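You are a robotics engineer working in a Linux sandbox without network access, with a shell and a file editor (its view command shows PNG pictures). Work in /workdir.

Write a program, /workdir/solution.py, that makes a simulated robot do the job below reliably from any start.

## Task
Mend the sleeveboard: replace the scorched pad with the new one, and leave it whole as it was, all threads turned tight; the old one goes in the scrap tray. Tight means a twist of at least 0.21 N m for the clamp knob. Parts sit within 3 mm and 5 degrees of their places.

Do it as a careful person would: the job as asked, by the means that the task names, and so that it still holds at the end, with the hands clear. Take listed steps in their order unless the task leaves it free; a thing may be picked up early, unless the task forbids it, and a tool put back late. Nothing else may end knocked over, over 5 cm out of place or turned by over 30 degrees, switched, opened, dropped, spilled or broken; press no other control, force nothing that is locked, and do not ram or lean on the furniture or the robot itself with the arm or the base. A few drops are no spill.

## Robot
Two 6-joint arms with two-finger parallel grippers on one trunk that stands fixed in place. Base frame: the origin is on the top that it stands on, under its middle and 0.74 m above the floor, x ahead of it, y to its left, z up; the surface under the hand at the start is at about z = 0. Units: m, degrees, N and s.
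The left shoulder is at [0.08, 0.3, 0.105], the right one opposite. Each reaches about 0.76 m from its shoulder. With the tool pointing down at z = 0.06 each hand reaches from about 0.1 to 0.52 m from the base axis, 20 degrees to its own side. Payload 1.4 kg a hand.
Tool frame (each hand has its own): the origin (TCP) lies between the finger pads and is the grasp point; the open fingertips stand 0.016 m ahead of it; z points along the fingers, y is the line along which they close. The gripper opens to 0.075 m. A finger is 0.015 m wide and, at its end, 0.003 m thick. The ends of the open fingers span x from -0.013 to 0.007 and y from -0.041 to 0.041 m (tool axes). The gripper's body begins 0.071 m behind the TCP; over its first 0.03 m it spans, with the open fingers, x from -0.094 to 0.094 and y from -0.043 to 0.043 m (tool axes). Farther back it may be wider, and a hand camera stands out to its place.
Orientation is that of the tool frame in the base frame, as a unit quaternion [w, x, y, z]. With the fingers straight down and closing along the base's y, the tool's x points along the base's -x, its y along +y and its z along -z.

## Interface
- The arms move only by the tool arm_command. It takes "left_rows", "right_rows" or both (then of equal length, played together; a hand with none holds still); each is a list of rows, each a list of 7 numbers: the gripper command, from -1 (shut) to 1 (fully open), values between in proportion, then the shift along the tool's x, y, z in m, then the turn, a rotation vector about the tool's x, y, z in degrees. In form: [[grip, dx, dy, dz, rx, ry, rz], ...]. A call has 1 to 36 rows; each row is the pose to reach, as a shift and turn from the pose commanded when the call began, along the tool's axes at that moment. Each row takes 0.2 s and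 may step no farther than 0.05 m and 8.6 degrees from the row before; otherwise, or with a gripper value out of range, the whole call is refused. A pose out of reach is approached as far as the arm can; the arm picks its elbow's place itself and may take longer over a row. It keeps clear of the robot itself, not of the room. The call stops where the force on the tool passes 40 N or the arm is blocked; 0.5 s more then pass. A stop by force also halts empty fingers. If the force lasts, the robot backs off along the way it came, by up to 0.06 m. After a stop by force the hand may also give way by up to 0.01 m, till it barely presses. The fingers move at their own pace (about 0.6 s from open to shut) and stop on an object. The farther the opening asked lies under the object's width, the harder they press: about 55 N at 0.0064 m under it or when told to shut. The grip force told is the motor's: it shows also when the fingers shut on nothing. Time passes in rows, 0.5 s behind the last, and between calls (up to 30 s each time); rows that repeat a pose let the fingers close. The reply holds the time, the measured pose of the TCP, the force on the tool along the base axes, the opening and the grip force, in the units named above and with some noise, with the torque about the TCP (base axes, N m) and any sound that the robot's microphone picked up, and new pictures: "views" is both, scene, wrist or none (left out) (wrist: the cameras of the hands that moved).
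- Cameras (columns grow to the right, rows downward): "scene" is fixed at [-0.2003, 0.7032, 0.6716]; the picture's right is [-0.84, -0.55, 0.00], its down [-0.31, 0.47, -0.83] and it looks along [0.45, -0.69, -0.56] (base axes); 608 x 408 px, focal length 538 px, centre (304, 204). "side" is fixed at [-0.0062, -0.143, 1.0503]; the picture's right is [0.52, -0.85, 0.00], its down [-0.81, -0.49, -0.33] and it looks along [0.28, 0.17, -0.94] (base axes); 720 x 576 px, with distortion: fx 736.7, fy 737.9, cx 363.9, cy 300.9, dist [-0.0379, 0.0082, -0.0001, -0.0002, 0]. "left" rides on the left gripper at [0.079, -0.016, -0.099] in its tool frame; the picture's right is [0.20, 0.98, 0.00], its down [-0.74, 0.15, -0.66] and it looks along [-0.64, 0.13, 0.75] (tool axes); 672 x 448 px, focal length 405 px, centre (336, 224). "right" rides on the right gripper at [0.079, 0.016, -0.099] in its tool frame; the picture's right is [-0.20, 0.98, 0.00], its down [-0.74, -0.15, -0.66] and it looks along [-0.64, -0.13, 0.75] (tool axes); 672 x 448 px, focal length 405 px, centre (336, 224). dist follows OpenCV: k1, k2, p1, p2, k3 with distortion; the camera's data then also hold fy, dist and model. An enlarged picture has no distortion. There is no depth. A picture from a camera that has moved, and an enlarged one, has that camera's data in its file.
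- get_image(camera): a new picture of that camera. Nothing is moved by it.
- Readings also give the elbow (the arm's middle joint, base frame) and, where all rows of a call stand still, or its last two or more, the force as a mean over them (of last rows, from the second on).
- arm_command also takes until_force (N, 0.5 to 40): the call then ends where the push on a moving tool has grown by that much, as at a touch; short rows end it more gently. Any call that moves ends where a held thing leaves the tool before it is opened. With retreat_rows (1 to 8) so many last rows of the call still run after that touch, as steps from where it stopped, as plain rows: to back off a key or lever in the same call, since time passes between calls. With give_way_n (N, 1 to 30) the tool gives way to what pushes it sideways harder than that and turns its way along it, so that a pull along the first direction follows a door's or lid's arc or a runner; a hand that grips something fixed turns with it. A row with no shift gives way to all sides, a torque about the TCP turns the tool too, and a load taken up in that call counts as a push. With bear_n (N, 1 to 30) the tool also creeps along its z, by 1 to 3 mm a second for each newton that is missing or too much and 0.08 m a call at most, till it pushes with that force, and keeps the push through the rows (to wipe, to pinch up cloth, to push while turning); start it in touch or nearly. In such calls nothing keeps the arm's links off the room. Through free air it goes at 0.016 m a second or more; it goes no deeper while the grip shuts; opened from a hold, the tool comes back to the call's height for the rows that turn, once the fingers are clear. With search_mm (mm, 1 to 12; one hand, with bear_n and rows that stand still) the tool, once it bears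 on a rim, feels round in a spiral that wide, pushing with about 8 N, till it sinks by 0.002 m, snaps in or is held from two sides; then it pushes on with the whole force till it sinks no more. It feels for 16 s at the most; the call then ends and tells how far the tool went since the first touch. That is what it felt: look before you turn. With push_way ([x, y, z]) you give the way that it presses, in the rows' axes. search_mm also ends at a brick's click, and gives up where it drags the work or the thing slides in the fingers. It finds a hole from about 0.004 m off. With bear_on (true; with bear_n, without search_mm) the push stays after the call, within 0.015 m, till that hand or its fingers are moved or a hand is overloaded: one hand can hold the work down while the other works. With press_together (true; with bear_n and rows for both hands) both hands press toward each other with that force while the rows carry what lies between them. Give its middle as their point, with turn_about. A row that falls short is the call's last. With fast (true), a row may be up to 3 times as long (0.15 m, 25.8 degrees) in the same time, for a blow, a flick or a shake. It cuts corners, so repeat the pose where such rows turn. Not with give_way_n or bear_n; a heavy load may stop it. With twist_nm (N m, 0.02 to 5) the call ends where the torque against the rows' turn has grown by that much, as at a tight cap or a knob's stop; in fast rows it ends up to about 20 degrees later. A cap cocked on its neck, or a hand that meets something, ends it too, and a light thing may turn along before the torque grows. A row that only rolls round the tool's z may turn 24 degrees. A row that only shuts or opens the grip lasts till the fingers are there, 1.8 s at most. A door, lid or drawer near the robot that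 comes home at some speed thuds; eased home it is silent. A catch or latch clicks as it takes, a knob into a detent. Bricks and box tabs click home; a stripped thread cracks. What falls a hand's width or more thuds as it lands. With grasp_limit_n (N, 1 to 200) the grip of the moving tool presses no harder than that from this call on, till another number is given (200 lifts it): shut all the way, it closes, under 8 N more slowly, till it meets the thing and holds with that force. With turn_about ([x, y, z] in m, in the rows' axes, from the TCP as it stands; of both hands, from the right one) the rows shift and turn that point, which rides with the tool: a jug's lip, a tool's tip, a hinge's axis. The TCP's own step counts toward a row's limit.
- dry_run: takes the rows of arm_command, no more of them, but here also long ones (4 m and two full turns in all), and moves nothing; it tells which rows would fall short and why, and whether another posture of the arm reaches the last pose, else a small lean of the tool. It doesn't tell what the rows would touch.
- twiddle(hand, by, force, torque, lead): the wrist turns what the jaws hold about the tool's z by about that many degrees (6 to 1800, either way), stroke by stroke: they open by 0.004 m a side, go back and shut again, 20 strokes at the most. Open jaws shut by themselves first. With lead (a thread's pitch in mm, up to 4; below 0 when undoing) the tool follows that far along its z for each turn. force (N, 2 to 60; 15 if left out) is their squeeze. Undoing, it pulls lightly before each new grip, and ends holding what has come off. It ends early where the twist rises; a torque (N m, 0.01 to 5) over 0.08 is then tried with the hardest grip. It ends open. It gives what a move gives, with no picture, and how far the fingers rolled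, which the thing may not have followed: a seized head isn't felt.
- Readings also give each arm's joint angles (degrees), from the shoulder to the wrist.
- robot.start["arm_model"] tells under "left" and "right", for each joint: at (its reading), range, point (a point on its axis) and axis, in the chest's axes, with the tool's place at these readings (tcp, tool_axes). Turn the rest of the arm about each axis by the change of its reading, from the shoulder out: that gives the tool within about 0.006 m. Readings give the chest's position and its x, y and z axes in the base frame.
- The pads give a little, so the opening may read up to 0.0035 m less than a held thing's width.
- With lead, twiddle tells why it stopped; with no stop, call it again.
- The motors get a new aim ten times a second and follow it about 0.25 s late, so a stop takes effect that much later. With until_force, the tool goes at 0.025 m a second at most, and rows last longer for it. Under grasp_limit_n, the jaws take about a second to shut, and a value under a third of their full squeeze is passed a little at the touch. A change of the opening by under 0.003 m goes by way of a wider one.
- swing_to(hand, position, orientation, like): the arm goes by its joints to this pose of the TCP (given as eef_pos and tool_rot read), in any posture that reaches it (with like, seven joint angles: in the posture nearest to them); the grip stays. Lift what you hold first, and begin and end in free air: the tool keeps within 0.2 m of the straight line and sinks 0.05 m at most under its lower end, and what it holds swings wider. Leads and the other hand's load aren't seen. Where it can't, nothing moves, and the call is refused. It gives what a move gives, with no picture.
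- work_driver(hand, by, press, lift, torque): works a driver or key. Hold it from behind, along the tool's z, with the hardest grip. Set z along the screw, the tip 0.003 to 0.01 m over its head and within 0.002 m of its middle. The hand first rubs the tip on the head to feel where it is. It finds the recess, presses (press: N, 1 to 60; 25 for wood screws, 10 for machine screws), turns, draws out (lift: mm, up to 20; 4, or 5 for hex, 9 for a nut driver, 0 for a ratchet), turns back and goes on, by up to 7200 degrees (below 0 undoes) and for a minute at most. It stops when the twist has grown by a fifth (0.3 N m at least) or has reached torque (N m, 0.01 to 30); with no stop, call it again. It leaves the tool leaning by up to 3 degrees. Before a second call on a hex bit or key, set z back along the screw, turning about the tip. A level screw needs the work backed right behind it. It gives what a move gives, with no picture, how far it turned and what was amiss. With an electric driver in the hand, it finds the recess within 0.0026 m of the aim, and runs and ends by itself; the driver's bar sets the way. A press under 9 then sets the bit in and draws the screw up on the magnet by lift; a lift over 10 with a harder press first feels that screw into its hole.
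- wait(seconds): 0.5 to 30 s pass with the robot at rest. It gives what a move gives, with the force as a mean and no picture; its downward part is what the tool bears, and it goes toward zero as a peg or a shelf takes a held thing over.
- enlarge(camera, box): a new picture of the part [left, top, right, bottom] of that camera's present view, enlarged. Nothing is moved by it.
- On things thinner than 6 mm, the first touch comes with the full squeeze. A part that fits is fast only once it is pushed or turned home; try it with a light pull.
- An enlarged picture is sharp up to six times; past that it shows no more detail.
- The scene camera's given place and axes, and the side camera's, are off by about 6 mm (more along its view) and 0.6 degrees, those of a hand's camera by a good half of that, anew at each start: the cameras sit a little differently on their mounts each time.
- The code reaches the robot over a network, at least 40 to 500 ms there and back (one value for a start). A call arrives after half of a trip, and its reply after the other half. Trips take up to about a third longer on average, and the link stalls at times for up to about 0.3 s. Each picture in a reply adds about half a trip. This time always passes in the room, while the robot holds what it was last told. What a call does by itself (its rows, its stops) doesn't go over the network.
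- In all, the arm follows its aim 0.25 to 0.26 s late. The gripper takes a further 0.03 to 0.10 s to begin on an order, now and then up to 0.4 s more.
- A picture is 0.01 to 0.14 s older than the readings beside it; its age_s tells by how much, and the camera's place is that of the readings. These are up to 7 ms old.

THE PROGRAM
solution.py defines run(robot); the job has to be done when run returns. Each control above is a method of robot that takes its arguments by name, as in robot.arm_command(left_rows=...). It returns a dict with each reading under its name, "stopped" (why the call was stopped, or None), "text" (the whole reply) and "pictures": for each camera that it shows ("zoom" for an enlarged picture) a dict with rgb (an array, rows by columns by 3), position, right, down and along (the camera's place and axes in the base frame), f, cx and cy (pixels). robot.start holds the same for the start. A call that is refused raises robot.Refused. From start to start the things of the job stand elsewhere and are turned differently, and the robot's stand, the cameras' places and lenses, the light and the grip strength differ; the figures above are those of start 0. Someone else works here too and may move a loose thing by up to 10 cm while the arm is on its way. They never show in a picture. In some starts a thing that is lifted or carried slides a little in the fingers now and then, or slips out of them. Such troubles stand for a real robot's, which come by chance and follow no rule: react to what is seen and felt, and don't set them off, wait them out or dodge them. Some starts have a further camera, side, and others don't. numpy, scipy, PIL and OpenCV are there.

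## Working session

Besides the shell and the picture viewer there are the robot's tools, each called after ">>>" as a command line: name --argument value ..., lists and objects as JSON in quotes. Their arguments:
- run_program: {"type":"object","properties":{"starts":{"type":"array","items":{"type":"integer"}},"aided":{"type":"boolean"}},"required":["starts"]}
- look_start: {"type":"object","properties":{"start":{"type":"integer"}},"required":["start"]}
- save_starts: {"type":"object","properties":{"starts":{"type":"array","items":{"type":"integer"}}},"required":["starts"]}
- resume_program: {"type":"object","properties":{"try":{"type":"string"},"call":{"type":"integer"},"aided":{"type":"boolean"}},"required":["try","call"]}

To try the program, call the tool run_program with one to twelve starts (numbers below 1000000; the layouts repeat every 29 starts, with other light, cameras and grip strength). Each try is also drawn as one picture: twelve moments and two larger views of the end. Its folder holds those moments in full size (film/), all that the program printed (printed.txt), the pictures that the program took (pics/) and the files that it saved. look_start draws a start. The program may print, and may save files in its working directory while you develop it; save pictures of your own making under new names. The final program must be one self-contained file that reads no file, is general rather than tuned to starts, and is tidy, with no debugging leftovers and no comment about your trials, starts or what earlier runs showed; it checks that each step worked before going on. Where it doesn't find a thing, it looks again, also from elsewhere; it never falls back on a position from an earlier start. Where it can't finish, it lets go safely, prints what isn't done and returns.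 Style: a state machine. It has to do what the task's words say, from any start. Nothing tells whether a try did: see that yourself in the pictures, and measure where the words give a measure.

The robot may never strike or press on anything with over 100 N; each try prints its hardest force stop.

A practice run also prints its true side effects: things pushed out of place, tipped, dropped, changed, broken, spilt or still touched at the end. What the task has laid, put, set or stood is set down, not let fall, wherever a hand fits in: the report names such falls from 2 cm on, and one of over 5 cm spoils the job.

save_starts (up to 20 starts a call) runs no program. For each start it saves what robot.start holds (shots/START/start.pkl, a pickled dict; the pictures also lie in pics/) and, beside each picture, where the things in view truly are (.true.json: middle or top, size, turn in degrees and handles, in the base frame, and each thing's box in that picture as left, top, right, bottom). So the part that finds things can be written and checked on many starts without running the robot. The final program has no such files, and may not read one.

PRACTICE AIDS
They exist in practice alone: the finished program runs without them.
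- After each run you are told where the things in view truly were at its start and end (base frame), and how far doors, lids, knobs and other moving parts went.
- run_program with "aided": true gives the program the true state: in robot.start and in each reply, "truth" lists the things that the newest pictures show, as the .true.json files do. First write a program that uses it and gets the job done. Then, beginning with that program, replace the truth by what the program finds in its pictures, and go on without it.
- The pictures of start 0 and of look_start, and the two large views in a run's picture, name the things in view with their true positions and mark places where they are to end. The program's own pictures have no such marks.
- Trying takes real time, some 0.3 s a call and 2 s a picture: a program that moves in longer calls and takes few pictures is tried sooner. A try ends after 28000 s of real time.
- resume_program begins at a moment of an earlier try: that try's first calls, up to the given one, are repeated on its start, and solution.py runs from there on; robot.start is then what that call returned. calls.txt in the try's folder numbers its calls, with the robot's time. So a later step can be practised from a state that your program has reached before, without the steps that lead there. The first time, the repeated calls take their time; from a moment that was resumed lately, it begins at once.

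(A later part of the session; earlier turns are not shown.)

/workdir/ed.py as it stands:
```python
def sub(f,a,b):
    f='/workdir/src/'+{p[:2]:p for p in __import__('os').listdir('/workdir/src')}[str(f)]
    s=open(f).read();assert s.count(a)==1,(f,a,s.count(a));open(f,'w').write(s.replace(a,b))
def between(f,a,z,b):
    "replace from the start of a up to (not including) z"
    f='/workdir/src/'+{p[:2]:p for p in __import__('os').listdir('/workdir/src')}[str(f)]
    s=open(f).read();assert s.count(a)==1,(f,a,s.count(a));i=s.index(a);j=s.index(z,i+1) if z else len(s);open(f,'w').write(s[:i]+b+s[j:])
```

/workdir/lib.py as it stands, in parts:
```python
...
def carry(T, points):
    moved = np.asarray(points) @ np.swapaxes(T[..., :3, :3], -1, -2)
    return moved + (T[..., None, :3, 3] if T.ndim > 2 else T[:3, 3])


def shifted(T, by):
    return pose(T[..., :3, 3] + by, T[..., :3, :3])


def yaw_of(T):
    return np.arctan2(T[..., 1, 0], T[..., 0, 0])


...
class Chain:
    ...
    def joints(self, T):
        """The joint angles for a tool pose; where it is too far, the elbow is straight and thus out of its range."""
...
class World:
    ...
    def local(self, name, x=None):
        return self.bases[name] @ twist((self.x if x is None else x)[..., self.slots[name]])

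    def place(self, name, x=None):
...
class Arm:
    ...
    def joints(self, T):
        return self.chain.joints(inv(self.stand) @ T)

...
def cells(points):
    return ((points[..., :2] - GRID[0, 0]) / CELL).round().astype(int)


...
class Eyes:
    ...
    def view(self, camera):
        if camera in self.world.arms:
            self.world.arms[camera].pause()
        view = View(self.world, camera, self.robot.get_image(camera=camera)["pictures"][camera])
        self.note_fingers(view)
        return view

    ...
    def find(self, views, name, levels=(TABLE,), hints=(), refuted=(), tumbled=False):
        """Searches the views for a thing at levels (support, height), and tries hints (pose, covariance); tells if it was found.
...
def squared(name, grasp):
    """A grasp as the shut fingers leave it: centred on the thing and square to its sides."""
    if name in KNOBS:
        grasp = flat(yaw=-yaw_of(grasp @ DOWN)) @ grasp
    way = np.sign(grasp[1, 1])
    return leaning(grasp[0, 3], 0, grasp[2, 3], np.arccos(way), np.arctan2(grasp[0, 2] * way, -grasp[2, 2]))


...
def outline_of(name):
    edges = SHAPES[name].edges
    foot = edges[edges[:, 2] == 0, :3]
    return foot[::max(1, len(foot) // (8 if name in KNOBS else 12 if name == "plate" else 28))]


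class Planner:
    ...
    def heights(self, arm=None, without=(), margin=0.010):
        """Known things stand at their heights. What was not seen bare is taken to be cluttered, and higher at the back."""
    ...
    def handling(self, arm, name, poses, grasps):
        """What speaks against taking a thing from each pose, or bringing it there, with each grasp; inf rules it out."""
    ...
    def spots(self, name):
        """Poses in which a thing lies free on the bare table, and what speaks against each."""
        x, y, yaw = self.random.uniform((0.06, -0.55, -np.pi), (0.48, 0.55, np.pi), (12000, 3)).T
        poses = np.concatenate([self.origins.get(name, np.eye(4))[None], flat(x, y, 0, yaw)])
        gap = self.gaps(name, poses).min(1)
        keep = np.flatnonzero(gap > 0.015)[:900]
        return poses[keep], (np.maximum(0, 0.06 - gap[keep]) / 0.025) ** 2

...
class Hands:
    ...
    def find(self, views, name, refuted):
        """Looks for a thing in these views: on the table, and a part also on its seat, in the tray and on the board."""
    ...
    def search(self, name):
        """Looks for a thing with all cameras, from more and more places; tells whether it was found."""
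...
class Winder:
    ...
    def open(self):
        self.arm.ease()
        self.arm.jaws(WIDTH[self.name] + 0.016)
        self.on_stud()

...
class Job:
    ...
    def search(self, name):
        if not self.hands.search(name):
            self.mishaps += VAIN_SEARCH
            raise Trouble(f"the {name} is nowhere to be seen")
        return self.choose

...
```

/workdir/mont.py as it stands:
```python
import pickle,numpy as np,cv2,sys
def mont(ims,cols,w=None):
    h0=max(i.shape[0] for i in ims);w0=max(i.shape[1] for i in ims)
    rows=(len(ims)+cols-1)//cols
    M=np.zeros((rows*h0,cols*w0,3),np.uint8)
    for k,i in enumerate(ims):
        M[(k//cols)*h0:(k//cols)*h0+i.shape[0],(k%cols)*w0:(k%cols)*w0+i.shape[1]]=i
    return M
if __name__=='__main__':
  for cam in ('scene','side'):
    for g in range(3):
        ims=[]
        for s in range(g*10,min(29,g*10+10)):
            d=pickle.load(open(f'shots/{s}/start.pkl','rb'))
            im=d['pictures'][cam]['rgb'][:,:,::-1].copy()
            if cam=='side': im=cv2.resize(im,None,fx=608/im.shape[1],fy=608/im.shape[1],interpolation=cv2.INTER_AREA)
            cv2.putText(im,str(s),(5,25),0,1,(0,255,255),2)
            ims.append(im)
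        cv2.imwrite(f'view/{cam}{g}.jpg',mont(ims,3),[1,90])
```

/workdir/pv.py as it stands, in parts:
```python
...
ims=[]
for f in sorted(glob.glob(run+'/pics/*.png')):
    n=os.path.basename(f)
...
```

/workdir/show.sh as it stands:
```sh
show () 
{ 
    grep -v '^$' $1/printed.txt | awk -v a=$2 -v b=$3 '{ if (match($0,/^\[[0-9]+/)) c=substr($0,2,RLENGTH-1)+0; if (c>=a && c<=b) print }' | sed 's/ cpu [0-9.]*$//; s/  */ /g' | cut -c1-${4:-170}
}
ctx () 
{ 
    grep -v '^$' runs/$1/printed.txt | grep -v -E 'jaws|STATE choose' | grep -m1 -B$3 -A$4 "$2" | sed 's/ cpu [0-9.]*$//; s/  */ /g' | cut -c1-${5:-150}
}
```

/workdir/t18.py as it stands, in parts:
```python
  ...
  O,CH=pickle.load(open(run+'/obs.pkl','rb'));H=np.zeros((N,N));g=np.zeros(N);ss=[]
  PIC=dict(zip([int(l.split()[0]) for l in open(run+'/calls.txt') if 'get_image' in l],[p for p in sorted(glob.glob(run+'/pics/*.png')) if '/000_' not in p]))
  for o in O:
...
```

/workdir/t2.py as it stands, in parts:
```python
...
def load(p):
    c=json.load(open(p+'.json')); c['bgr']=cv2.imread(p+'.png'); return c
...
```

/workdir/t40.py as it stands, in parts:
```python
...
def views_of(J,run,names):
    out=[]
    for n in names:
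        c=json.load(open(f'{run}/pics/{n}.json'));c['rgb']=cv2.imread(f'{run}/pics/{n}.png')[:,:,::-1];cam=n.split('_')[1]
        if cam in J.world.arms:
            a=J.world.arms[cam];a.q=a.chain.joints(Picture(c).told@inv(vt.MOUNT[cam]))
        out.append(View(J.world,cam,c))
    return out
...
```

View /workdir/view/a.jpg

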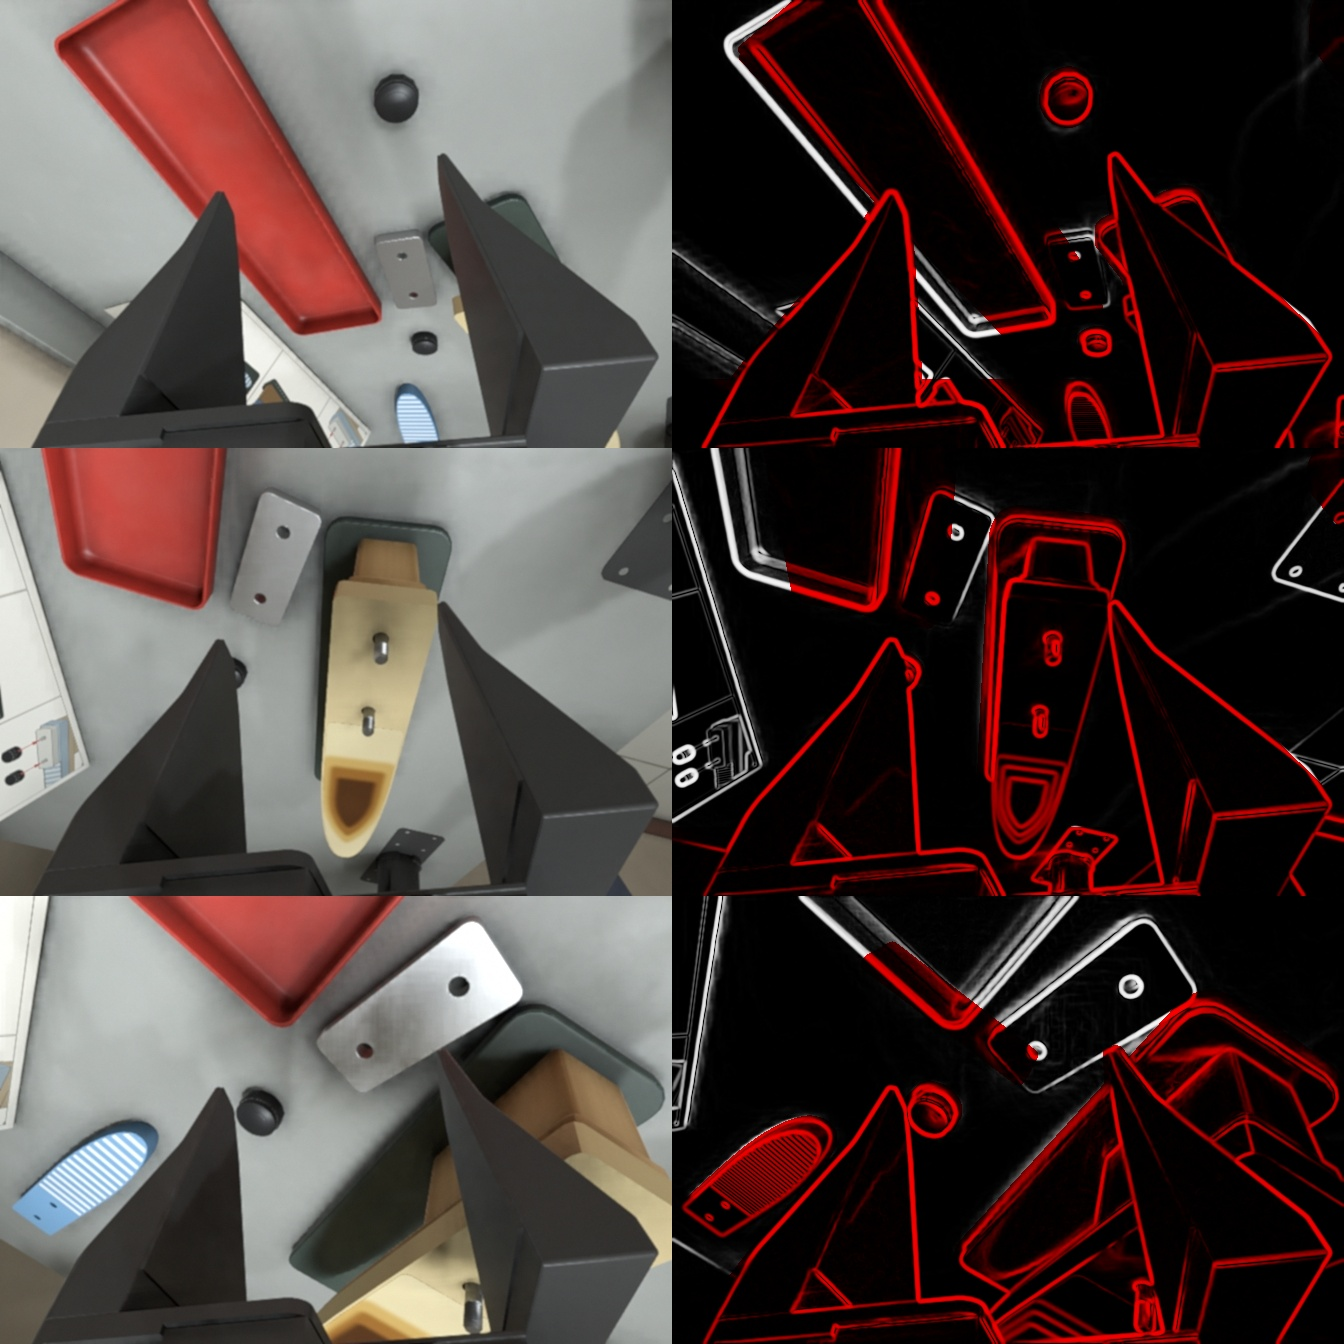

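```bash
cd /workdir; . ./show.sh; grep -E 'STATE|Trouble|DROPPED' runs/030_start320/printed.txt | grep -v choose | cut -c1-150 | head -70
```

```text
[0 0s] STATE rise wall 1
[6 14s] STATE find_board wall 10
[11 22s] STATE calibrate wall 75
[60 170s] STATE search ['tray'] wall 284
[70 185s] STATE search ['new pad'] wall 312
[81 207s] STATE undo_knob ['first knob'] wall 350
[167 447s] STATE put_aside ['first knob'] wall 616
[183 481s] STATE undo_knob ['second knob'] wall 646
[265 714s] STATE put_aside ['second knob'] wall 945
[281 751s] STATE remove_part ['plate'] wall 991
[298 783s] STATE put_aside ['plate'] wall 1023
[315 814s] STATE scrap_part ['old pad'] wall 1058
[341 856s] DROPPED old pad from [ 258. -169.  150.] -> [([315.0, -55.0, 24.0], 155)]
Trouble: the right hand stopped: the held thing left the tool.
[341 856s] STATE recover wall 1088
[346 865s] STATE search ['old pad'] wall 1092
[361 918s] STATE scrap_part ['old pad'] wall 1332
[388 971s] DROPPED old pad from [ 309. -158.   39.] -> [([312.0, -57.0, 24.0], 147)]
Trouble: the right hand could not be lifted: stopped: the held thing left the tool.
[388 971s] STATE recover wall 1391
[394 983s] STATE search ['old pad'] wall 1397
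Trouble: the old pad is nowhere to be seen.
[515 1316s] STATE recover wall 2105
[519 1326s] STATE search ['old pad'] wall 2113
[536 1375s] STATE draw_clear ['old pad', None, array([[-5.00000000e-01, -8.66025404e-01, -7.59437276e-17,
Trouble: the old pad had to be drawn clear.
[557 1423s] STATE recover wall 2253
[562 1432s] STATE search ['old pad'] wall 2259
[623 1579s] STATE draw_clear ['old pad', None, array([[ 0.83991154, -0.51507684,  0.17101007, -0.08833551],
Trouble: the old pad had to be drawn clear.
[644 1628s] STATE recover wall 2522
[649 1638s] STATE search ['old pad'] wall 2530
[706 1773s] STATE scrap_part ['old pad'] wall 2711
[740 1832s] DROPPED old pad from [338. -28.  72.] -> [([340.0, 74.0, 20.0], 153)]
Trouble: the left hand stopped: the held thing left the tool.
[740 1832s] STATE recover wall 2763
[746 1845s] STATE search ['old pad'] wall 2771
[763 1890s] STATE scrap_part ['old pad'] wall 2864
Trouble: the tray is not seen where it was.
[845 2042s] STATE recover wall 3004
[850 2056s] STATE search ['tray'] wall 3015
[862 2086s] STATE scrap_part ['old pad'] wall 3058
[892 2148s] STATE fit_part ['new pad'] wall 3130
Trouble: the left hand is held up beside the new pad.
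[920 2196s] STATE recover wall 3180
[925 2205s] STATE fit_part ['new pad'] wall 3187
Trouble: the left hand does not get to its place.
[964 2283s] STATE recover wall 3286
[969 2292s] STATE fit_part ['new pad'] wall 3297
Trouble: there is no place to put the new pad down.
[969 2292s] STATE recover wall 3297
[974 2299s] STATE fit_part ['new pad'] wall 3308
Trouble: there is no place to put the new pad down.
[974 2299s] STATE recover wall 3308
[979 2306s] STATE fit_part ['new pad'] wall 3316
Trouble: there is no place to put the new pad down.
[979 2306s] STATE recover wall 3316
[984 2314s] STATE fit_part ['new pad'] wall 3327
Trouble: there is no place to put the new pad down.
[984 2314s] STATE recover wall 3327
[989 2321s] STATE fit_part ['new pad'] wall 3337
Trouble: there is no place to put the new pad down.
[989 2321s] STATE recover wall 3337
[994 2328s] STATE fit_part ['new pad'] wall 3346
Trouble: there is no place to put the new pad down.
[994 2328s] STATE recover wall 3346
[999 2336s] STATE fit_part ['new pad'] wall 3355
Trouble: there is no place to put the new pad down.
[999 2336s] STATE recover wall 3355
[1004 2343s] STATE fit_part ['new pad'] wall 3365
```

```bash
cd /workdir; . ./show.sh; show runs/030_start320 892 975 170 | grep -v jaws; cat t46.py
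```

```text
[892 2148s] track left old pad True 1.00/198~2 1.00/198~2 moved 1.2mm 0.2deg err -6.9 0.3 -0.1 yaw 0.2 tilt 0.0/180 0.2s
[892 2148s] track left frame True 0.95/25~9 0.96/25~0 moved 3.0mm 0.3deg err -6.4 -1.3 0.6 yaw 0.7 tilt 0.0/0 0.1s
[892 2148s] note_support old pad tray
[892 2148s] STATE choose wall 3130
[892 2148s] STATE fit_part ['new pad'] wall 3130
[892 2148s] transfer new pad left x -15 lean 0 RELAY
[898 2160s] travel left to [410. 161. 67.] off 0.7
[900 2162s] track left new pad True 0.57/68~167 0.60/67~4 0.96/65~19 moved 7.8mm 3.8deg err -12.8 -31.8 -0.9 yaw 0.9 tilt 0.2/0 0.9s
[906 2173s] travel left to [416. 158. 67.] off 1.2
[908 2174s] track left new pad True 0.63/66~0 0.77/73~21 0.99/65~13 moved 27.7mm 0.0deg err -14.6 -59.2 -0.9 yaw 0.9 tilt 0.2/0 0.9s
[911 2181s] travel left to [414. 130. 67.] off 0.9
[913 2182s] track left new pad True 0.70/59~1 0.70/59~0 0.97/51~24 moved 0.3mm 0.1deg err -14.4 -59.3 -0.9 yaw 0.8 tilt 0.2/0 0.8s
[920 2196s] lower left left 14.1 side [-0.6 1.9] F [ 1.9 -1.1 7.6]
Trouble: the left hand is held up beside the new pad.
[920 2196s] STATE recover wall 3180
[925 2205s] STATE choose wall 3186
[925 2205s] STATE fit_part ['new pad'] wall 3187
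[925 2205s] transfer new pad left x -94 lean 24 
[930 2215s] travel left to [418. 209. 68.] off 0.9
[932 2217s] track left new pad True 0.90/80~1 0.90/80~1 moved 1.6mm 0.2deg err -14.0 -59.8 -0.9 yaw 0.8 tilt 0.2/0 0.1s
[932 2217s] track left frame True 0.83/44~7 0.98/42~19 0.98/42~20 moved 2.2mm 0.3deg err -6.3 -1.4 0.6 yaw 0.7 tilt 0.0/0 1.6s
[941 2234s] lower left left 0.1 side [-1. 0.] F [-3.5 0.8 -0.9]
[945 2241s] track left new pad False 0.52/142~2 0.53/142~0 moved 0.0mm 0.0deg err -13.2 -58.9 -0.6 yaw 0.5 tilt 0.9/1 0.3s
[947 2243s] track left new pad False 0.41/152~8 0.52/152~10 moved 0.0mm 0.0deg err -13.0 -59.0 -0.3 yaw 0.4 tilt 0.9/1 0.4s
[949 2255s] travel left to [ 284. -100. 156.] off 0.8
[951 2256s] track left new pad False 0.49/172~9 0.42/174~7 moved 0.0mm 0.0deg err -13.8 -59.7 1.0 yaw 0.4 tilt 0.5/1 0.4s
[953 2259s] track left new pad True 0.56/148~11 0.54/162~12 moved 8.0mm 12.2deg err -11.0 -56.6 16.9 yaw -1.3 tilt 11.9/1 0.4s
[955 2261s] track left frame True 0.97/57~3 0.98/58~3 moved 0.9mm 0.1deg err -6.4 -1.4 0.6 yaw 0.7 tilt 0.0/0 0.2s
[955 2261s] doubt_between left frame 0.9
[959 2269s] track left new pad False 0.54/149~4 0.60/147~4 moved 0.0mm 0.0deg err -6.3 -53.7 27.0 yaw -2.4 tilt 0.6/12 0.3s
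[961 2271s] track left new pad True 0.64/89~6 0.63/146~25 moved 10.8mm 6.8deg err -4.8 -65.4 41.3 yaw -2.8 tilt 7.2/12 0.4s
[961 2271s] track left frame False 0.00/26~0 0.47/40~18 0.56/52~24 moved 0.0mm 0.0deg err -6.4 -1.4 0.6 yaw 0.7 tilt 0.0/0 1.4s
Trouble: the left hand does not get to its place.
[964 2283s] STATE recover wall 3286
[969 2292s] STATE choose wall 3297
[969 2292s] STATE fit_part ['new pad'] wall 3297
Trouble: there is no place to put the new pad down.
[969 2292s] STATE recover wall 3297
[974 2299s] STATE choose wall 3308
[974 2299s] STATE fit_part ['new pad'] wall 3308
Trouble: there is no place to put the new pad down.
[974 2299s] STATE recover wall 3308
from t38 import *
import t38
CASES=[(212,490,'plate'),(214,734,'plate'),(215,580,'plate'),(218,622,'first knob'),(219,423,'old pad'),(220,388,'old pad'),(223,491,'old pad')]
ims=[]
for s,c,name in CASES:
    J,state=load(f'runs/027_start{s}/st/{c}.pkl');W,P=J.world,J.plan
    T=W.place(name);grasps,against=grasps_of(name)
    rel=inv(W.place('frame'))@T
    print(s,name,'at',T[:3,3]*1e3,'yaw %.0f'%(yaw_of(T)/DEG),'in frame',rel[:3,3]*1e3,'yaw %.0f'%(yaw_of(rel)/DEG))
    for arm in J.hands.arms:
        tools=alike(name,T)[:,None]@grasps
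        low,high=(arm.joints(shifted(tools,Z*z)) for z in(0,STRAIGHT_LIFT[name]))
        room=np.minimum(arm.room(low),arm.room(high));ok=room>2*DEG
        heights=np.maximum(P.heights(None,[name]),grow(P.parked[arm.side],.03/CELL))
        body=P.clearance(arm,low[ok],heights,HAND);b0=P.clearance(arm,low[ok],heights*0-1,HAND);b1=P.clearance(arm,low[ok],P.drawn([(SHAPES[n],W.place(n)) for n in W.things() if n!=name]),HAND)
        print('  ',arm.side,'ok',ok.sum(),'of',ok.size,'best room %.1f'%(room.max()/DEG),*(['body %.0f robot-only %.0f exact %.0f'%(body.max()*1e3,b0.max()*1e3,b1.max()*1e3)] if ok.any() else []))
    h=P.heights(None,[name],0);im=np.dstack([np.clip(h/.14,0,1)]*3)*255
    for p in cells(carry(T,outline_of(name))): im[p[1],p[0]]=(0,0,255)
    ims.append(cv2.resize(np.ascontiguousarray(im.transpose(1,0,2)[::-1,::-1][40:160,90:250]).astype(np.uint8),None,fx=2.5,fy=2.5,interpolation=0))
ims.append(ims[0]*0)
cv2.imwrite('view/a.jpg',np.vstack([np.hstack(ims[:4]),np.hstack(ims[4:])]))
```

```bash
cd /workdir; cat > t54.py <<'E'
from t40 import *
run='runs/030_start320'
J,_=load(run+'/st/969.pkl');W=J.world;E=J.hands.eyes;P=J.plan
arm=J.hands.arms[0];name='new pad'
G=inv(W.local(name));print('grasp',G[:3,3]*1e3,G[:3,:3], 'sq',squared(name,G)[:3,3]*1e3)
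poses,costs=P.spots(name);print(len(poses))
for g in (G,squared(name,G)):
    tools=poses[:,None]@g[None]
    low,high=(arm.joints(shifted(tools,Z*z)) for z in(0,STRAIGHT_LIFT[name]))
    room=np.minimum(arm.room(low),arm.room(high));print('ok',(room>2*DEG).sum(), np.isfinite(P.handling(arm,name,poses,g[None])).sum())
print(poses[:,:2,3].min(0),poses[:,:2,3].max(0), P.origins.get(name)[:3,3])
h=P.heights(None,[name],0);im=np.dstack([np.clip(h/.14,0,1)]*3)*255
for p in cells(poses[:,:3,3]): im[p[1],p[0]]=(0,0,255)
cv2.imwrite('view/a.jpg',cv2.resize(np.ascontiguousarray(im.transpose(1,0,2)[::-1,::-1][20:170,40:290]).astype(np.uint8),None,fx=3,fy=3,interpolation=0))
E
OMP_NUM_THREADS=1 python3 t54.py; cat e9.py | head -40
```

```text
grasp [-98.93  -4.94  -8.16] [[-0.75 -0.03  0.67]
 [-0.05  1.   -0.02]
 [-0.66 -0.05 -0.75]] sq [-98.93   0.    -8.16]
277
ok 116 0
ok 115 0
[ 0.16 -0.46] [0.47 0.55] [0.41 0.12 0.  ]
from ed import *
sub(30,'''    def room(self, q):
        """How far the joint that is nearest to an end of its range stays from it."""
        return np.minimum(q - self.limits[0], self.limits[1] - q).min(-1)''',
'''    def room(self, q):
        """How far each joint stays from the ends of its range."""
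        return np.minimum(q - self.limits[0], self.limits[1] - q)''')
sub(50,'''    def room(self, angles):
        """The joints' ranges hold both for their true angles and for their readings."""
        return np.minimum(self.chain.room(angles), self.chain.room(angles - self.error))''',
'''    def room(self, angles, joints=slice(None)):
        """The least room of these joints. Their ranges hold both for their true angles and for their readings."""
        return np.minimum(self.chain.room(angles), self.chain.room(angles - self.error))[..., joints].min(-1)''')
sub(30,'''ELBOW_RESERVE = 30 * DEG
''','''ELBOW_RESERVE = 30 * DEG
LEVEL_JOINTS = slice(1, 4)
''')
sub(70,'arm.room(arm.joints(tools)) > 1.5 * DEG','arm.room(arm.joints(tools), LEVEL_JOINTS) > 1.5 * DEG')
sub(60,'''enough = moved.share * moved.n > fit.share * fit.n + 3 if shift else moved.n > 0.7 * fit.n''',
'''enough = moved.share * moved.n > max(70, fit.share * fit.n + 3) if shift else moved.n > 0.7 * fit.n''')
sub(70,'''        heights = np.maximum(self.heights(None, [name]), grow(self.parked[arm.side], 0.03 / CELL))
        body = self.clearance(arm, low[ok], heights, HAND)
''','''        parked = grow(self.parked[arm.side], 0.03 / CELL)
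        narrow, wide = (self.clearance(arm, low[ok], np.maximum(self.heights(None, [name], margin), parked), HAND) for margin in (0.005, 0.01))
''')
sub(70,'''np.where(body > -0.005, (np.maximum(0, 0.02 - body) / 0.012) ** 2, np.inf)''','''np.where(narrow > -0.005, (np.clip(0.02 - wide, 0, 0.04) / 0.012) ** 2, np.inf)''')
sub(88,'''            if not arm.held and arm.grip < -0.99:
''','''            elif arm.held in KNOBS and hands.seated(arm.held):
                self.world.attach(arm.held, "frame")
            if not arm.held and arm.grip < -0.99:
''')
sub(88,'''"""Notes what the hands still hold, and gets them clear of the work."""''','''"""Notes what the hands still hold, and gets them clear of the work. A knob that is on its stud is left there."""''')
```

View /workdir/view/a.jpg

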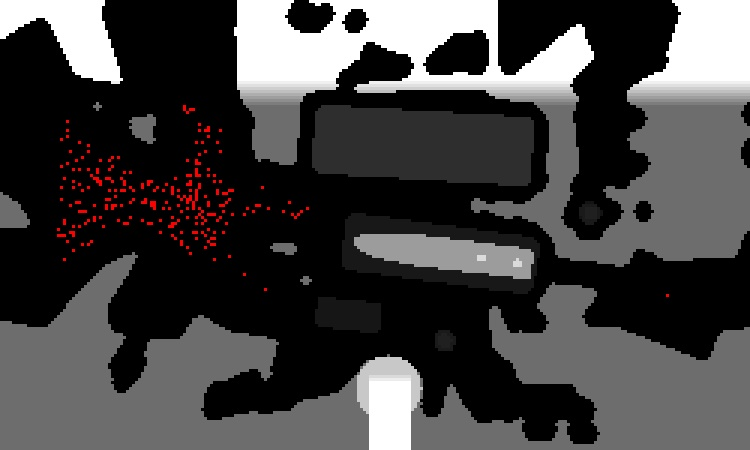

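```bash
cd /workdir; . ./show.sh; for s in 312 318 314 323; do echo == $s; grep -E 'STATE|Trouble|DROPPED' runs/030_start$s/printed.txt | grep -v -E 'choose|recover' | cut -c1-130 | sed -n '10,24p'; done
```

```text
== 312
[318 766s] STATE remove_part ['plate'] wall 1198
[337 794s] STATE put_aside ['plate'] wall 1234
[345 801s] DROPPED plate from [187. -58. 206.] -> [([192.0, -69.0, 107.0], 0)]
Trouble: the right hand stopped: the held thing left the tool.
[350 806s] STATE search ['plate'] wall 1246
Trouble: the plate is nowhere to be seen.
[477 1127s] STATE search ['plate'] wall 2033
Trouble: the plate is nowhere to be seen.
[604 1437s] STATE search ['plate'] wall 2603
Trouble: the plate is nowhere to be seen.
[730 1753s] STATE search ['plate'] wall 3216
Trouble: the plate is nowhere to be seen.
[854 2058s] STATE search ['plate'] wall 3680
Trouble: the plate is nowhere to be seen.
[976 2349s] STATE give_up wall 4064
== 318
[349 759s] STATE remove_part ['plate'] wall 1115
[369 791s] STATE put_aside ['plate'] wall 1139
[377 798s] DROPPED plate from [267.  29. 147.] -> [([280.0, 90.0, 13.0], 172)]
Trouble: the left hand stopped: the held thing left the tool.
[382 804s] STATE search ['plate'] wall 1149
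[397 846s] STATE scrap_part ['old pad'] wall 1332
[422 879s] DROPPED old pad from [297.  22. 153.] -> [([204.0, 54.0, 93.0], 0)]
Trouble: the left hand stopped: the held thing left the tool.
[427 885s] STATE search ['old pad'] wall 1369
Trouble: the old pad is nowhere to be seen.
[543 1161s] STATE search ['old pad'] wall 2069
Trouble: the old pad is nowhere to be seen.
[657 1423s] STATE search ['old pad'] wall 2567
Trouble: the old pad is nowhere to be seen.
[773 1681s] STATE search ['old pad'] wall 3053
== 314
[281 678s] STATE remove_part ['plate'] wall 980
[302 708s] STATE put_aside ['plate'] wall 1004
[310 714s] DROPPED plate from [141. -80. 175.] -> [([224.0, -44.0, 14.0], 172)]
Trouble: the right hand stopped: the held thing left the tool.
[315 720s] STATE search ['plate'] wall 1017
[325 737s] STATE scrap_part ['old pad'] wall 1054
[354 777s] DROPPED old pad from [215. -90. 153.] -> [([260.0, 7.0, 26.0], 4)]
Trouble: the right hand stopped: the held thing left the tool.
[359 782s] STATE search ['old pad'] wall 1099
Trouble: the old pad is nowhere to be seen.
[471 1041s] STATE search ['old pad'] wall 1824
Trouble: the old pad is nowhere to be seen.
[579 1272s] STATE search ['old pad'] wall 2274
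Trouble: the old pad is nowhere to be seen.
[687 1497s] STATE search ['old pad'] wall 2657
== 323
[283 699s] STATE remove_part ['plate'] wall 987
[302 730s] STATE put_aside ['plate'] wall 1017
[310 737s] DROPPED plate from [ 252. -151.  144.] -> [([324.0, -119.0, 6.0], 0)]
Trouble: the right hand stopped: the held thing left the tool.
[315 745s] STATE search ['plate'] wall 1030
[338 804s] STATE scrap_part ['old pad'] wall 1136
[363 840s] DROPPED old pad from [ 265. -171.  140.] -> [([263.0, -79.0, 30.0], 62)]
Trouble: the right hand stopped: the held thing left the tool.
[369 849s] STATE search ['old pad'] wall 1173
[444 1114s] STATE draw_clear ['old pad', None, array([[-3.42348362e-16, -1.00000000e+00, -3.09026362e-17,
Trouble: the old pad had to be drawn clear.
[475 1192s] STATE search ['old pad'] wall 1967
Trouble: the old pad is nowhere to be seen.
[586 1406s] STATE search ['old pad'] wall 2318
Trouble: the old pad is nowhere to be seen.
```

```bash
cd /workdir; cat > pv2.py <<'E'
# pv2.py RUN CALL N [cols] [scale] [filter]: the N pictures taken from that call on
import sys,glob,cv2,os,re
from mont import mont
def pics_from(run,call):
    calls=[l.split() for l in open(run+'/calls.txt') if re.match(r'\d+ ',l)]
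    k=sum(1 for c in calls if c[-1]=='get_image' and int(c[0])<call)
    names=sorted((os.path.basename(p)[:-4] for p in glob.glob(run+'/pics/*.png') if not os.path.basename(p).startswith('000')),key=lambda n:int(n.split('_')[0]))
    return names[k:]
if __name__=='__main__':
    run=sorted(glob.glob('runs/*'+sys.argv[1]+'*'))[-1];fl=sys.argv[6] if len(sys.argv)>6 else ''
    names=[n for n in pics_from(run,int(sys.argv[2])) if re.search(fl,n)][:int(sys.argv[3])];cols=int(sys.argv[4]);sc=float(sys.argv[5]);ims=[]
    for n in names:
        im=cv2.imread(f'{run}/pics/{n}.png');im=cv2.resize(im,None,fx=sc*672/im.shape[1],fy=sc*672/im.shape[1],interpolation=cv2.INTER_AREA);cv2.putText(im,n,(4,16),0,.5,(0,255,255),1);ims.append(im)
    print(names);cv2.imwrite('view/a.jpg',mont(ims,cols),[1,90])
E
. ./show.sh; show runs/030_start312 350 420 150 | grep -v jaws | head -40; python3 pv2.py 030_start312 350 9 3 0.7 'left|right'
```

```text
[350 806s] STATE choose wall 1246
[350 806s] STATE search ['plate'] wall 1246
[352 806s] find plate False 
[353 818s] travel right to [ 240. -426. 187.] off 2.5
[354 822s] travel left to [135. 93. 187.] off 2.3
[358 824s] find plate False 
[359 842s] travel left to [240. 426. 187.] off 2.3
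[360 848s] travel right to [ 267. -225. 187.] off 1.9
[364 849s] find plate False 
[365 863s] travel right to [135. -93. 187.] off 2.8
[369 865s] find plate False 
[370 882s] travel right to [ 240. -426. 187.] off 3.7
[371 888s] travel left to [267. 225. 187.] off 1.9
[375 889s] find plate False 
[376 904s] travel left to [240. 426. 187.] off 1.5
[377 907s] travel right to [ 240. -174. 187.] off 1.6
[381 908s] find plate False 
[382 921s] travel right to [ 240. -426. 187.] off 2.2
[383 924s] travel left to [240. 174. 187.] off 1.9
[387 926s] find plate False 
[388 937s] travel left to [240. 426. 187.] off 3.3
[389 941s] travel right to [ 267. -375. 187.] off 2.1
[393 942s] track right plate True 0.69/115~1 0.69/115~1 moved 8.1mm 0.9deg err -28.3 -101.2 -88.0 yaw 49.1 tilt 0.0/0 0.2s
[393 942s] find plate True err -28.3 -101.2 -88.0 yaw 49.1 tilt 0.0/0
[394 954s] travel right to [ 201. -188. 110.] off 1.3
[398 955s] find plate False 
[399 968s] travel right to [ 267. -225. 187.] off 1.4
[403 970s] find plate False 
[404 980s] travel right to [ 240. -426. 187.] off 1.6
[405 984s] travel left to [267. 375. 187.] off 1.5
[409 986s] track left plate False 0.29/29~8 0.31/31~13 moved 0.0mm 0.0deg err 55.5 146.5 -88.0 yaw 0.0 tilt 0.0/0 0.2s
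[409 986s] track side plate False 0.52/35~10 0.54/38~10 moved 0.0mm 0.0deg err 55.5 146.5 -88.0 yaw 0.0 tilt 0.0/0 0.1s
[409 986s] track scene plate True 1.00/29~23 1.00/28~14 moved 32.3mm 6.1deg err 42.0 174.7 -88.1 yaw 6.1 tilt 0.0/0 0.2s
[409 986s] find plate True err 42.0 174.7 -88.1 yaw 6.1 tilt 0.0/0
[410 997s] travel left to [289. 100. 109.] off 4.1
[414 998s] track side plate True 0.91/76~3 0.91/76~2 moved 11.7mm 0.9deg err -92.4 190.2 -101.1 yaw -79.1 tilt 0.0/0 0.1s
[414 998s] track scene plate False 0.12/137~6 0.00/0~0 moved 0.0mm 0.0deg err -92.4 190.2 -101.1 yaw -79.1 tilt 0.0/0 0.1s
[414 998s] find plate True err -92.4 190.2 -101.1 yaw -79.1 tilt 0.0/0
[415 1008s] travel left to [ 88. 132. 99.] off 2.5
[417 1009s] track left plate False 0.04/158~1 0.05/172~6 moved 0.0mm 0.0deg err -92.4 190.2 -101.1 yaw -79.1 tilt 0.0/0 0.2s
['398_left', '404_right', '409_right', '415_left', '421_right', '427_left', '433_right', '436_right', '443_right']
```

View /workdir/view/a.jpg

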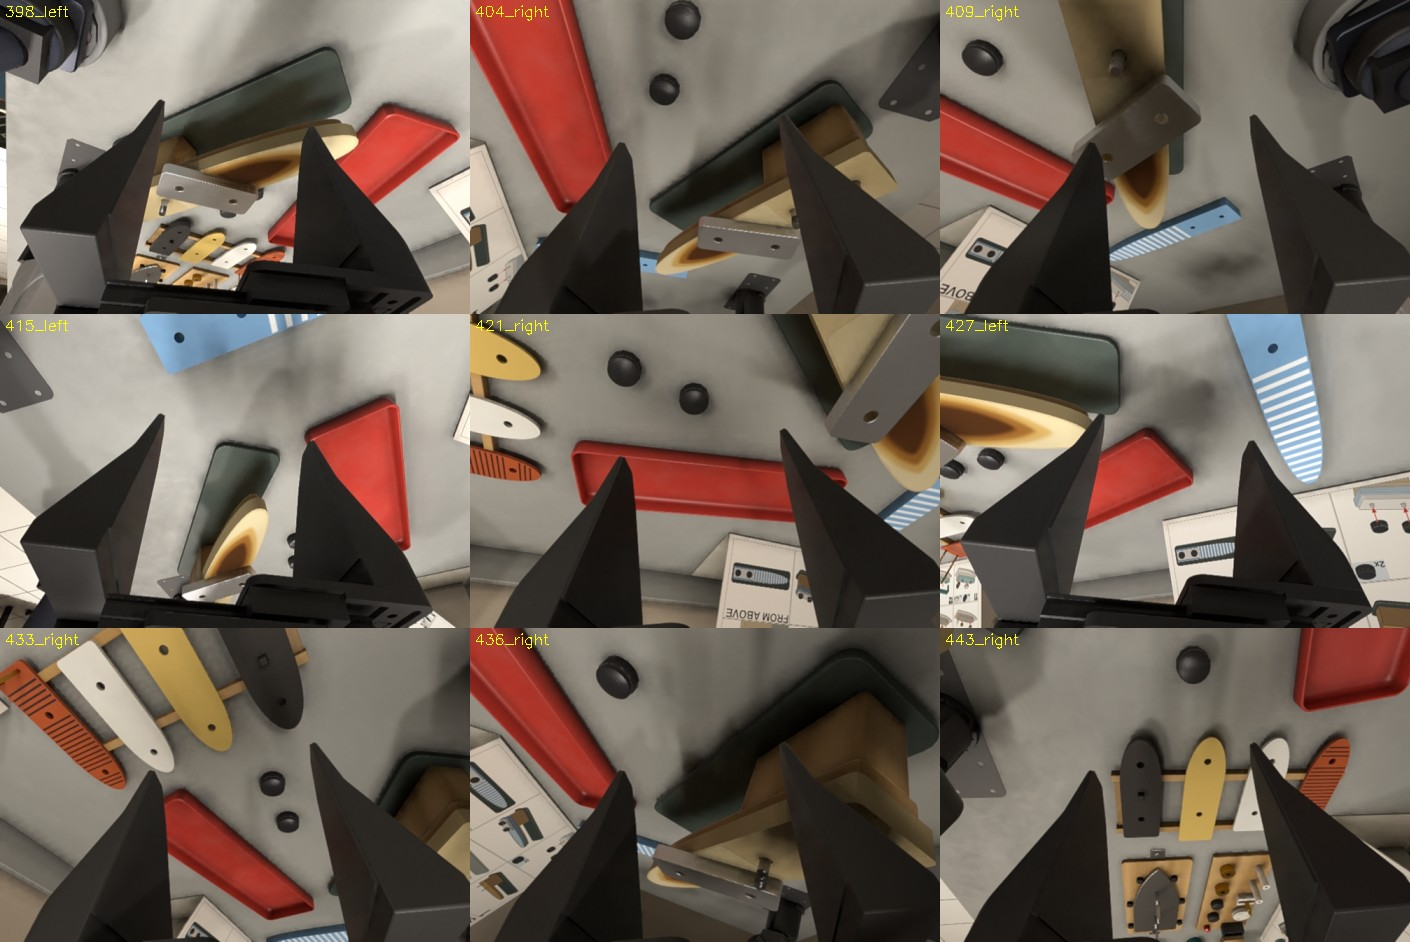

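```bash
cd /workdir; cat > t55.py <<'E'
from t40 import *
from pv2 import pics_from
import copy
CASES=[(312,350,'plate',(192,-69,107)),(318,427,'old pad',(204,54,93)),(314,359,'old pad',(260,7,26)),(323,475,'old pad',None)]
for s,c,name,tr in CASES:
    if len(sys.argv)>1 and str(s) not in sys.argv[1:]: continue
    run=f'runs/030_start{s}'
    names=pics_from(run,c)
    wr=[i for i,n in enumerate(names) if re.search('left|right',n)][:5]
    print('==',s,name,tr)
    for i in wr:
        J,_=load(f'{run}/st/{c}.pkl');W=J.world;E=J.hands.eyes
        if i==wr[0]: print('last',W.place(name)[:3,3]*1e3,yaw_of(W.place(name))/DEG,J.hands.dropped)
        v=views_of(J,run,[names[i]])
        log=[]
        p0=E.proof
        def proof(views,nm):
            T=W.place(nm);r=p0(views,nm);log.append((round(float(r),3),(carry(T,outline_of(nm).mean(0))*1e3).round().tolist(),round(yaw_of(T)/DEG)));return r
        E.proof=proof
        devtail.log=lambda *a:None
        r=J.hands.find(v,name,[])
        print(names[i],r,(carry(W.place(name),devtail.TN[name][1])*1e3).round() if r else '',round(yaw_of(W.place(name))/DEG),sorted(log)[::-1][:3])
E
(OMP_NUM_THREADS=1 python3 t55.py 312 314 > o1.txt 2>&1 &); OMP_NUM_THREADS=1 python3 t55.py 318 323 > o2.txt 2>&1; sleep 20; cat o1.txt o2.txt; python3 pv2.py 030_start314 359 6 3 0.7 'left|right'
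```

```text
== 312 plate (192, -69, 107)
last [187.55 -54.97 208.85] -168.88386964415668 {'plate'}
398_left True [186. -59. 107.] -170 [(0.242, [184.0, -58.0, 101.0], -170), (0.235, [184.0, -58.0, 101.0], -170), (0.007, [184.0, -151.0, 101.0], 105)]
404_right True [186. -58. 107.] -170 [(0.222, [181.0, -36.0, 85.0], -170), (0.22, [186.0, -61.0, 101.0], -170), (0.219, [186.0, -61.0, 101.0], -170)]
409_right False  -169 [(0.007, [461.0, -12.0, 4.0], -85), (0.0, [289.0, 79.0, 13.0], -155), (0.0, [289.0, 79.0, 13.0], -155)]
415_left True [210.  76. 114.] -116 [(0.016, [212.0, 78.0, 101.0], -120), (0.0, [189.0, -84.0, 13.0], -150), (0.0, [189.0, -84.0, 13.0], -150)]
421_right True [187. -58. 107.] -169 [(0.131, [186.0, -58.0, 101.0], -170), (0.13, [186.0, -58.0, 101.0], -170), (0.059, [314.0, 70.0, 101.0], -175)]
== 314 old pad (260, 7, 26)
last [216.61 -88.82 152.04] -104.32897002347684 {'plate', 'old pad'}
406_right False  -104 [(0.0, [197.0, 157.0, 0.0], -115), (0.0, [197.0, 157.0, 0.0], -115), (0.0, [153.0, 58.0, 0.0], 65)]
413_right True [258.  -6.  30.] -93 [(0.264, [253.0, -5.0, 0.0], -95), (0.063, [253.0, -5.0, 0.0], -95), (0.0, [257.0, 10.0, 0.0], 85)]
419_left True [258.  -5.  24.] -94 [(0.133, [236.0, -49.0, 0.0], -70), (0.082, [236.0, -49.0, 0.0], -70), (0.0, [259.0, -26.0, 0.0], 90)]
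425_right True [257.   0.  26.] -93 [(0.244, [263.0, -10.0, 0.0], -95), (0.082, [264.0, -96.0, 0.0], 90), (0.072, [263.0, -10.0, 0.0], -95)]
430_right True [259.  -2.  25.] -94 [(0.298, [263.0, -10.0, 0.0], -95), (0.053, [252.0, -165.0, 0.0], 85), (0.05, [263.0, -10.0, 0.0], -95)]
== 318 old pad (204, 54, 93)
last [296.82  22.23 153.4 ] -21.13890374587525 {'old pad', 'plate'}
478_left True [156. -58.   8.] -24 [(0.036, [190.0, -85.0, 0.0], -35), (0.013, [276.0, -106.0, 0.0], -80), (0.007, [288.0, -33.0, 4.0], -25)]
483_left False  -21 [(0.0, [256.0, -45.0, 0.0], -55), (0.0, [256.0, -45.0, 0.0], -55), (-0.002, [280.0, -80.0, 0.0], 140)]
489_right False  -21 [(0.013, [290.0, 170.0, 4.0], -20), (0.004, [290.0, 170.0, 4.0], -20), (0.0, [244.0, 91.0, 0.0], 100)]
494_right False  -21 [(0.0, [287.0, 123.0, 4.0], -15), (0.0, [229.0, 73.0, 0.0], -65), (0.0, [229.0, 73.0, 0.0], -65)]
499_right False  -21 [(0.028, [333.0, 157.0, 4.0], -25), (0.0, [328.0, 64.0, 0.0], -120), (0.0, [294.0, 101.0, 4.0], 20)]
== 323 old pad None
last [324.81 -26.35   0.  ] -66.29361852957862 {'old pad', 'plate'}
528_right False  -66 [(0.0, [244.0, -71.0, 0.0], 110), (-0.002, [270.0, -125.0, 0.0], -35), (-0.012, [248.0, -77.0, 0.0], -75)]
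534_left True [ 295. -190.    8.] 115 [(0.036, [297.0, -179.0, 0.0], 120), (0.032, [326.0, -234.0, 0.0], -70), (0.0, [297.0, -179.0, 0.0], 120)]
540_right False  -66 [(0.002, [284.0, -107.0, 0.0], -65), (0.0, [211.0, -58.0, 0.0], 115), (0.0, [211.0, -58.0, 0.0], 115)]
546_left True [ 232. -138.   13.] -66 [(0.107, [234.0, -147.0, 0.0], -65), (0.071, [234.0, -147.0, 0.0], -65), (0.0, [301.0, -299.0, 0.0], -70)]
551_left False  -66 [(0.003, [256.0, -89.0, 0.0], -70), (0.0, [256.0, -89.0, 0.0], -70), (0.0, [252.0, -78.0, 0.0], 105)]
['406_right', '413_right', '419_left', '425_right', '430_right', '436_left']
```

View /workdir/view/a.jpg

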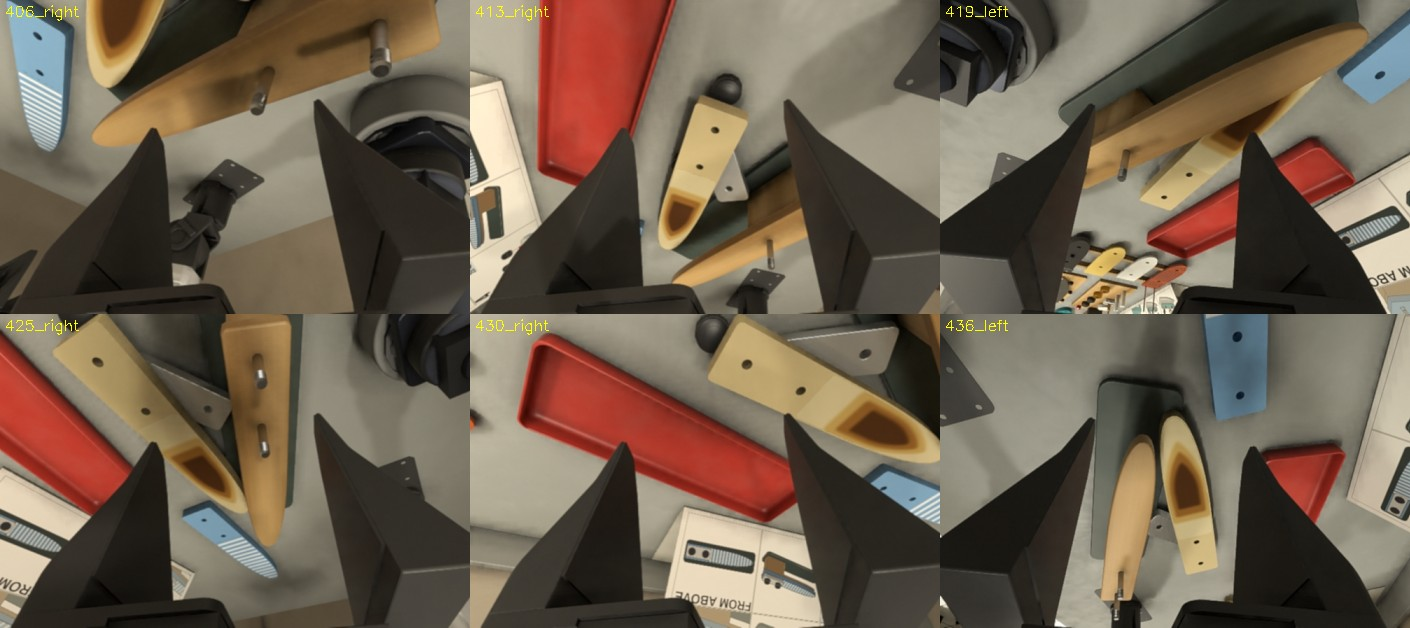

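```bash
cd /workdir; sed -i 's/v=views_of(J,run,\[names\[i\]\])/ov=[n for n in names[max(0,i-2):i+3] if re.search("scene|side",n)][:len(E.fixed)];v=views_of(J,run,ov+[names[i]]);print(ov,end=" ")/' t55.py; (OMP_NUM_THREADS=1 python3 t55.py 312 > o1.txt 2>&1 &); OMP_NUM_THREADS=1 python3 t55.py 314 > o2.txt 2>&1; sleep 45; cat o1.txt o2.txt; . ./show.sh; show runs/030_start314 359 400 150 | grep -v jaws | head -40
```

```text
== 312 plate (192, -69, 107)
last [187.55 -54.97 208.85] -168.88386964415668 {'plate'}
['395_scene', '396_side'] 398_left False  -169 [(0.017, [413.0, -325.0, 0.0], 180), (0.011, [304.0, 44.0, 85.0], 125), (0.001, [299.0, 53.0, 13.0], 130)]
['401_scene', '402_side'] 404_right True [ 165. -163.   19.] -121 [(0.031, [40.0, -287.0, 0.0], -90), (0.021, [40.0, -287.0, 0.0], -90), (0.019, [177.0, -152.0, 13.0], -120)]
['406_scene', '407_side'] 409_right True [  42. -297.    6.] -90 [(0.051, [40.0, -287.0, 0.0], -90), (0.042, [41.0, -304.0, 0.0], -85), (0.04, [40.0, -287.0, 0.0], -90)]
['412_scene', '413_side'] 415_left False  -169 [(-0.0, [421.0, -229.0, 4.0], -145), (-0.0, [420.0, -242.0, 4.0], -105), (-0.0, [129.0, 154.0, 0.0], -155)]
['418_scene', '419_side'] 421_right True [  41. -298.    6.] -90 [(0.037, [40.0, -289.0, 0.0], -90), (0.028, [40.0, -289.0, 0.0], -90), (0.025, [71.0, -325.0, 0.0], 180)]
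== 314 old pad (260, 7, 26)
last [216.61 -88.82 152.04] -104.32897002347684 {'plate', 'old pad'}
['402_scene', '403_side'] 406_right False  -104 [(-0.0, [295.0, 165.0, 0.0], 70), (0.0, [295.0, 165.0, 0.0], -110), (-0.0, [205.0, 30.0, 0.0], 50)]
['410_scene', '411_side'] 413_right True [259.  -6.  30.] -93 [(0.257, [258.0, 0.0, 0.0], -95), (0.039, [258.0, 0.0, 0.0], -95), (-0.0, [282.0, 157.0, 0.0], -115)]
['416_scene', '417_side'] 419_left True [182.  36.  93.] -116 [(0.048, [176.0, 25.0, 85.0], -115), (-0.0, [276.0, -424.0, 0.0], -90), (-0.0, [270.0, -489.0, 0.0], 80)]
['422_scene', '423_side'] 425_right True [257.   0.  26.] -93 [(0.225, [266.0, -9.0, 0.0], -90), (0.036, [266.0, -9.0, 0.0], -90), (0.0, [264.0, -11.0, 0.0], 90)]
['427_scene', '428_side'] 430_right True [259.  -2.  25.] -94 [(0.279, [263.0, -10.0, 0.0], -95), (0.012, [263.0, -10.0, 0.0], -95), (0.0, [283.0, -420.0, 0.0], -95)]
[359 782s] STATE choose wall 1099
[359 782s] STATE search ['old pad'] wall 1099
[361 782s] track scene old pad True 0.88/163~15 0.91/166~4 moved 4.4mm 0.5deg err -77.8 28.7 67.1 yaw -22.6 tilt 0.2/4 0.2s
[361 782s] track side old pad False 0.27/250~1 0.39/246~11 0.47/261~12 moved 0.0mm 0.0deg err -77.8 28.7 67.1 yaw -22.6 tilt 0.2/4 1.7s
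[361 782s] find old pad True err -77.8 28.7 67.1 yaw -22.6 tilt 0.2/4
[362 793s] travel right to [158. -30. 152.] off 1.9
[366 794s] find old pad False 
[367 805s] travel right to [ 267. -225. 187.] off 1.1
[371 806s] find old pad False 
[372 821s] travel right to [ 240. -426. 187.] off 0.9
[373 825s] travel left to [135. 93. 187.] off 1.7
[377 826s] find old pad False 
[378 839s] travel left to [240. 426. 187.] off 3.3
[379 843s] travel right to [135. -93. 187.] off 4.2
[383 845s] find old pad False 
[384 854s] travel right to [ 240. -174. 187.] off 3.2
[388 856s] find old pad False 
[389 867s] travel right to [ 240. -426. 187.] off 2.4
[390 873s] travel left to [267. 225. 187.] off 0.9
[394 874s] find old pad False 
[395 889s] travel left to [240. 426. 187.] off 1.9
[396 894s] travel right to [ 267. -375. 187.] off 2.1
[400 895s] find old pad False 
```

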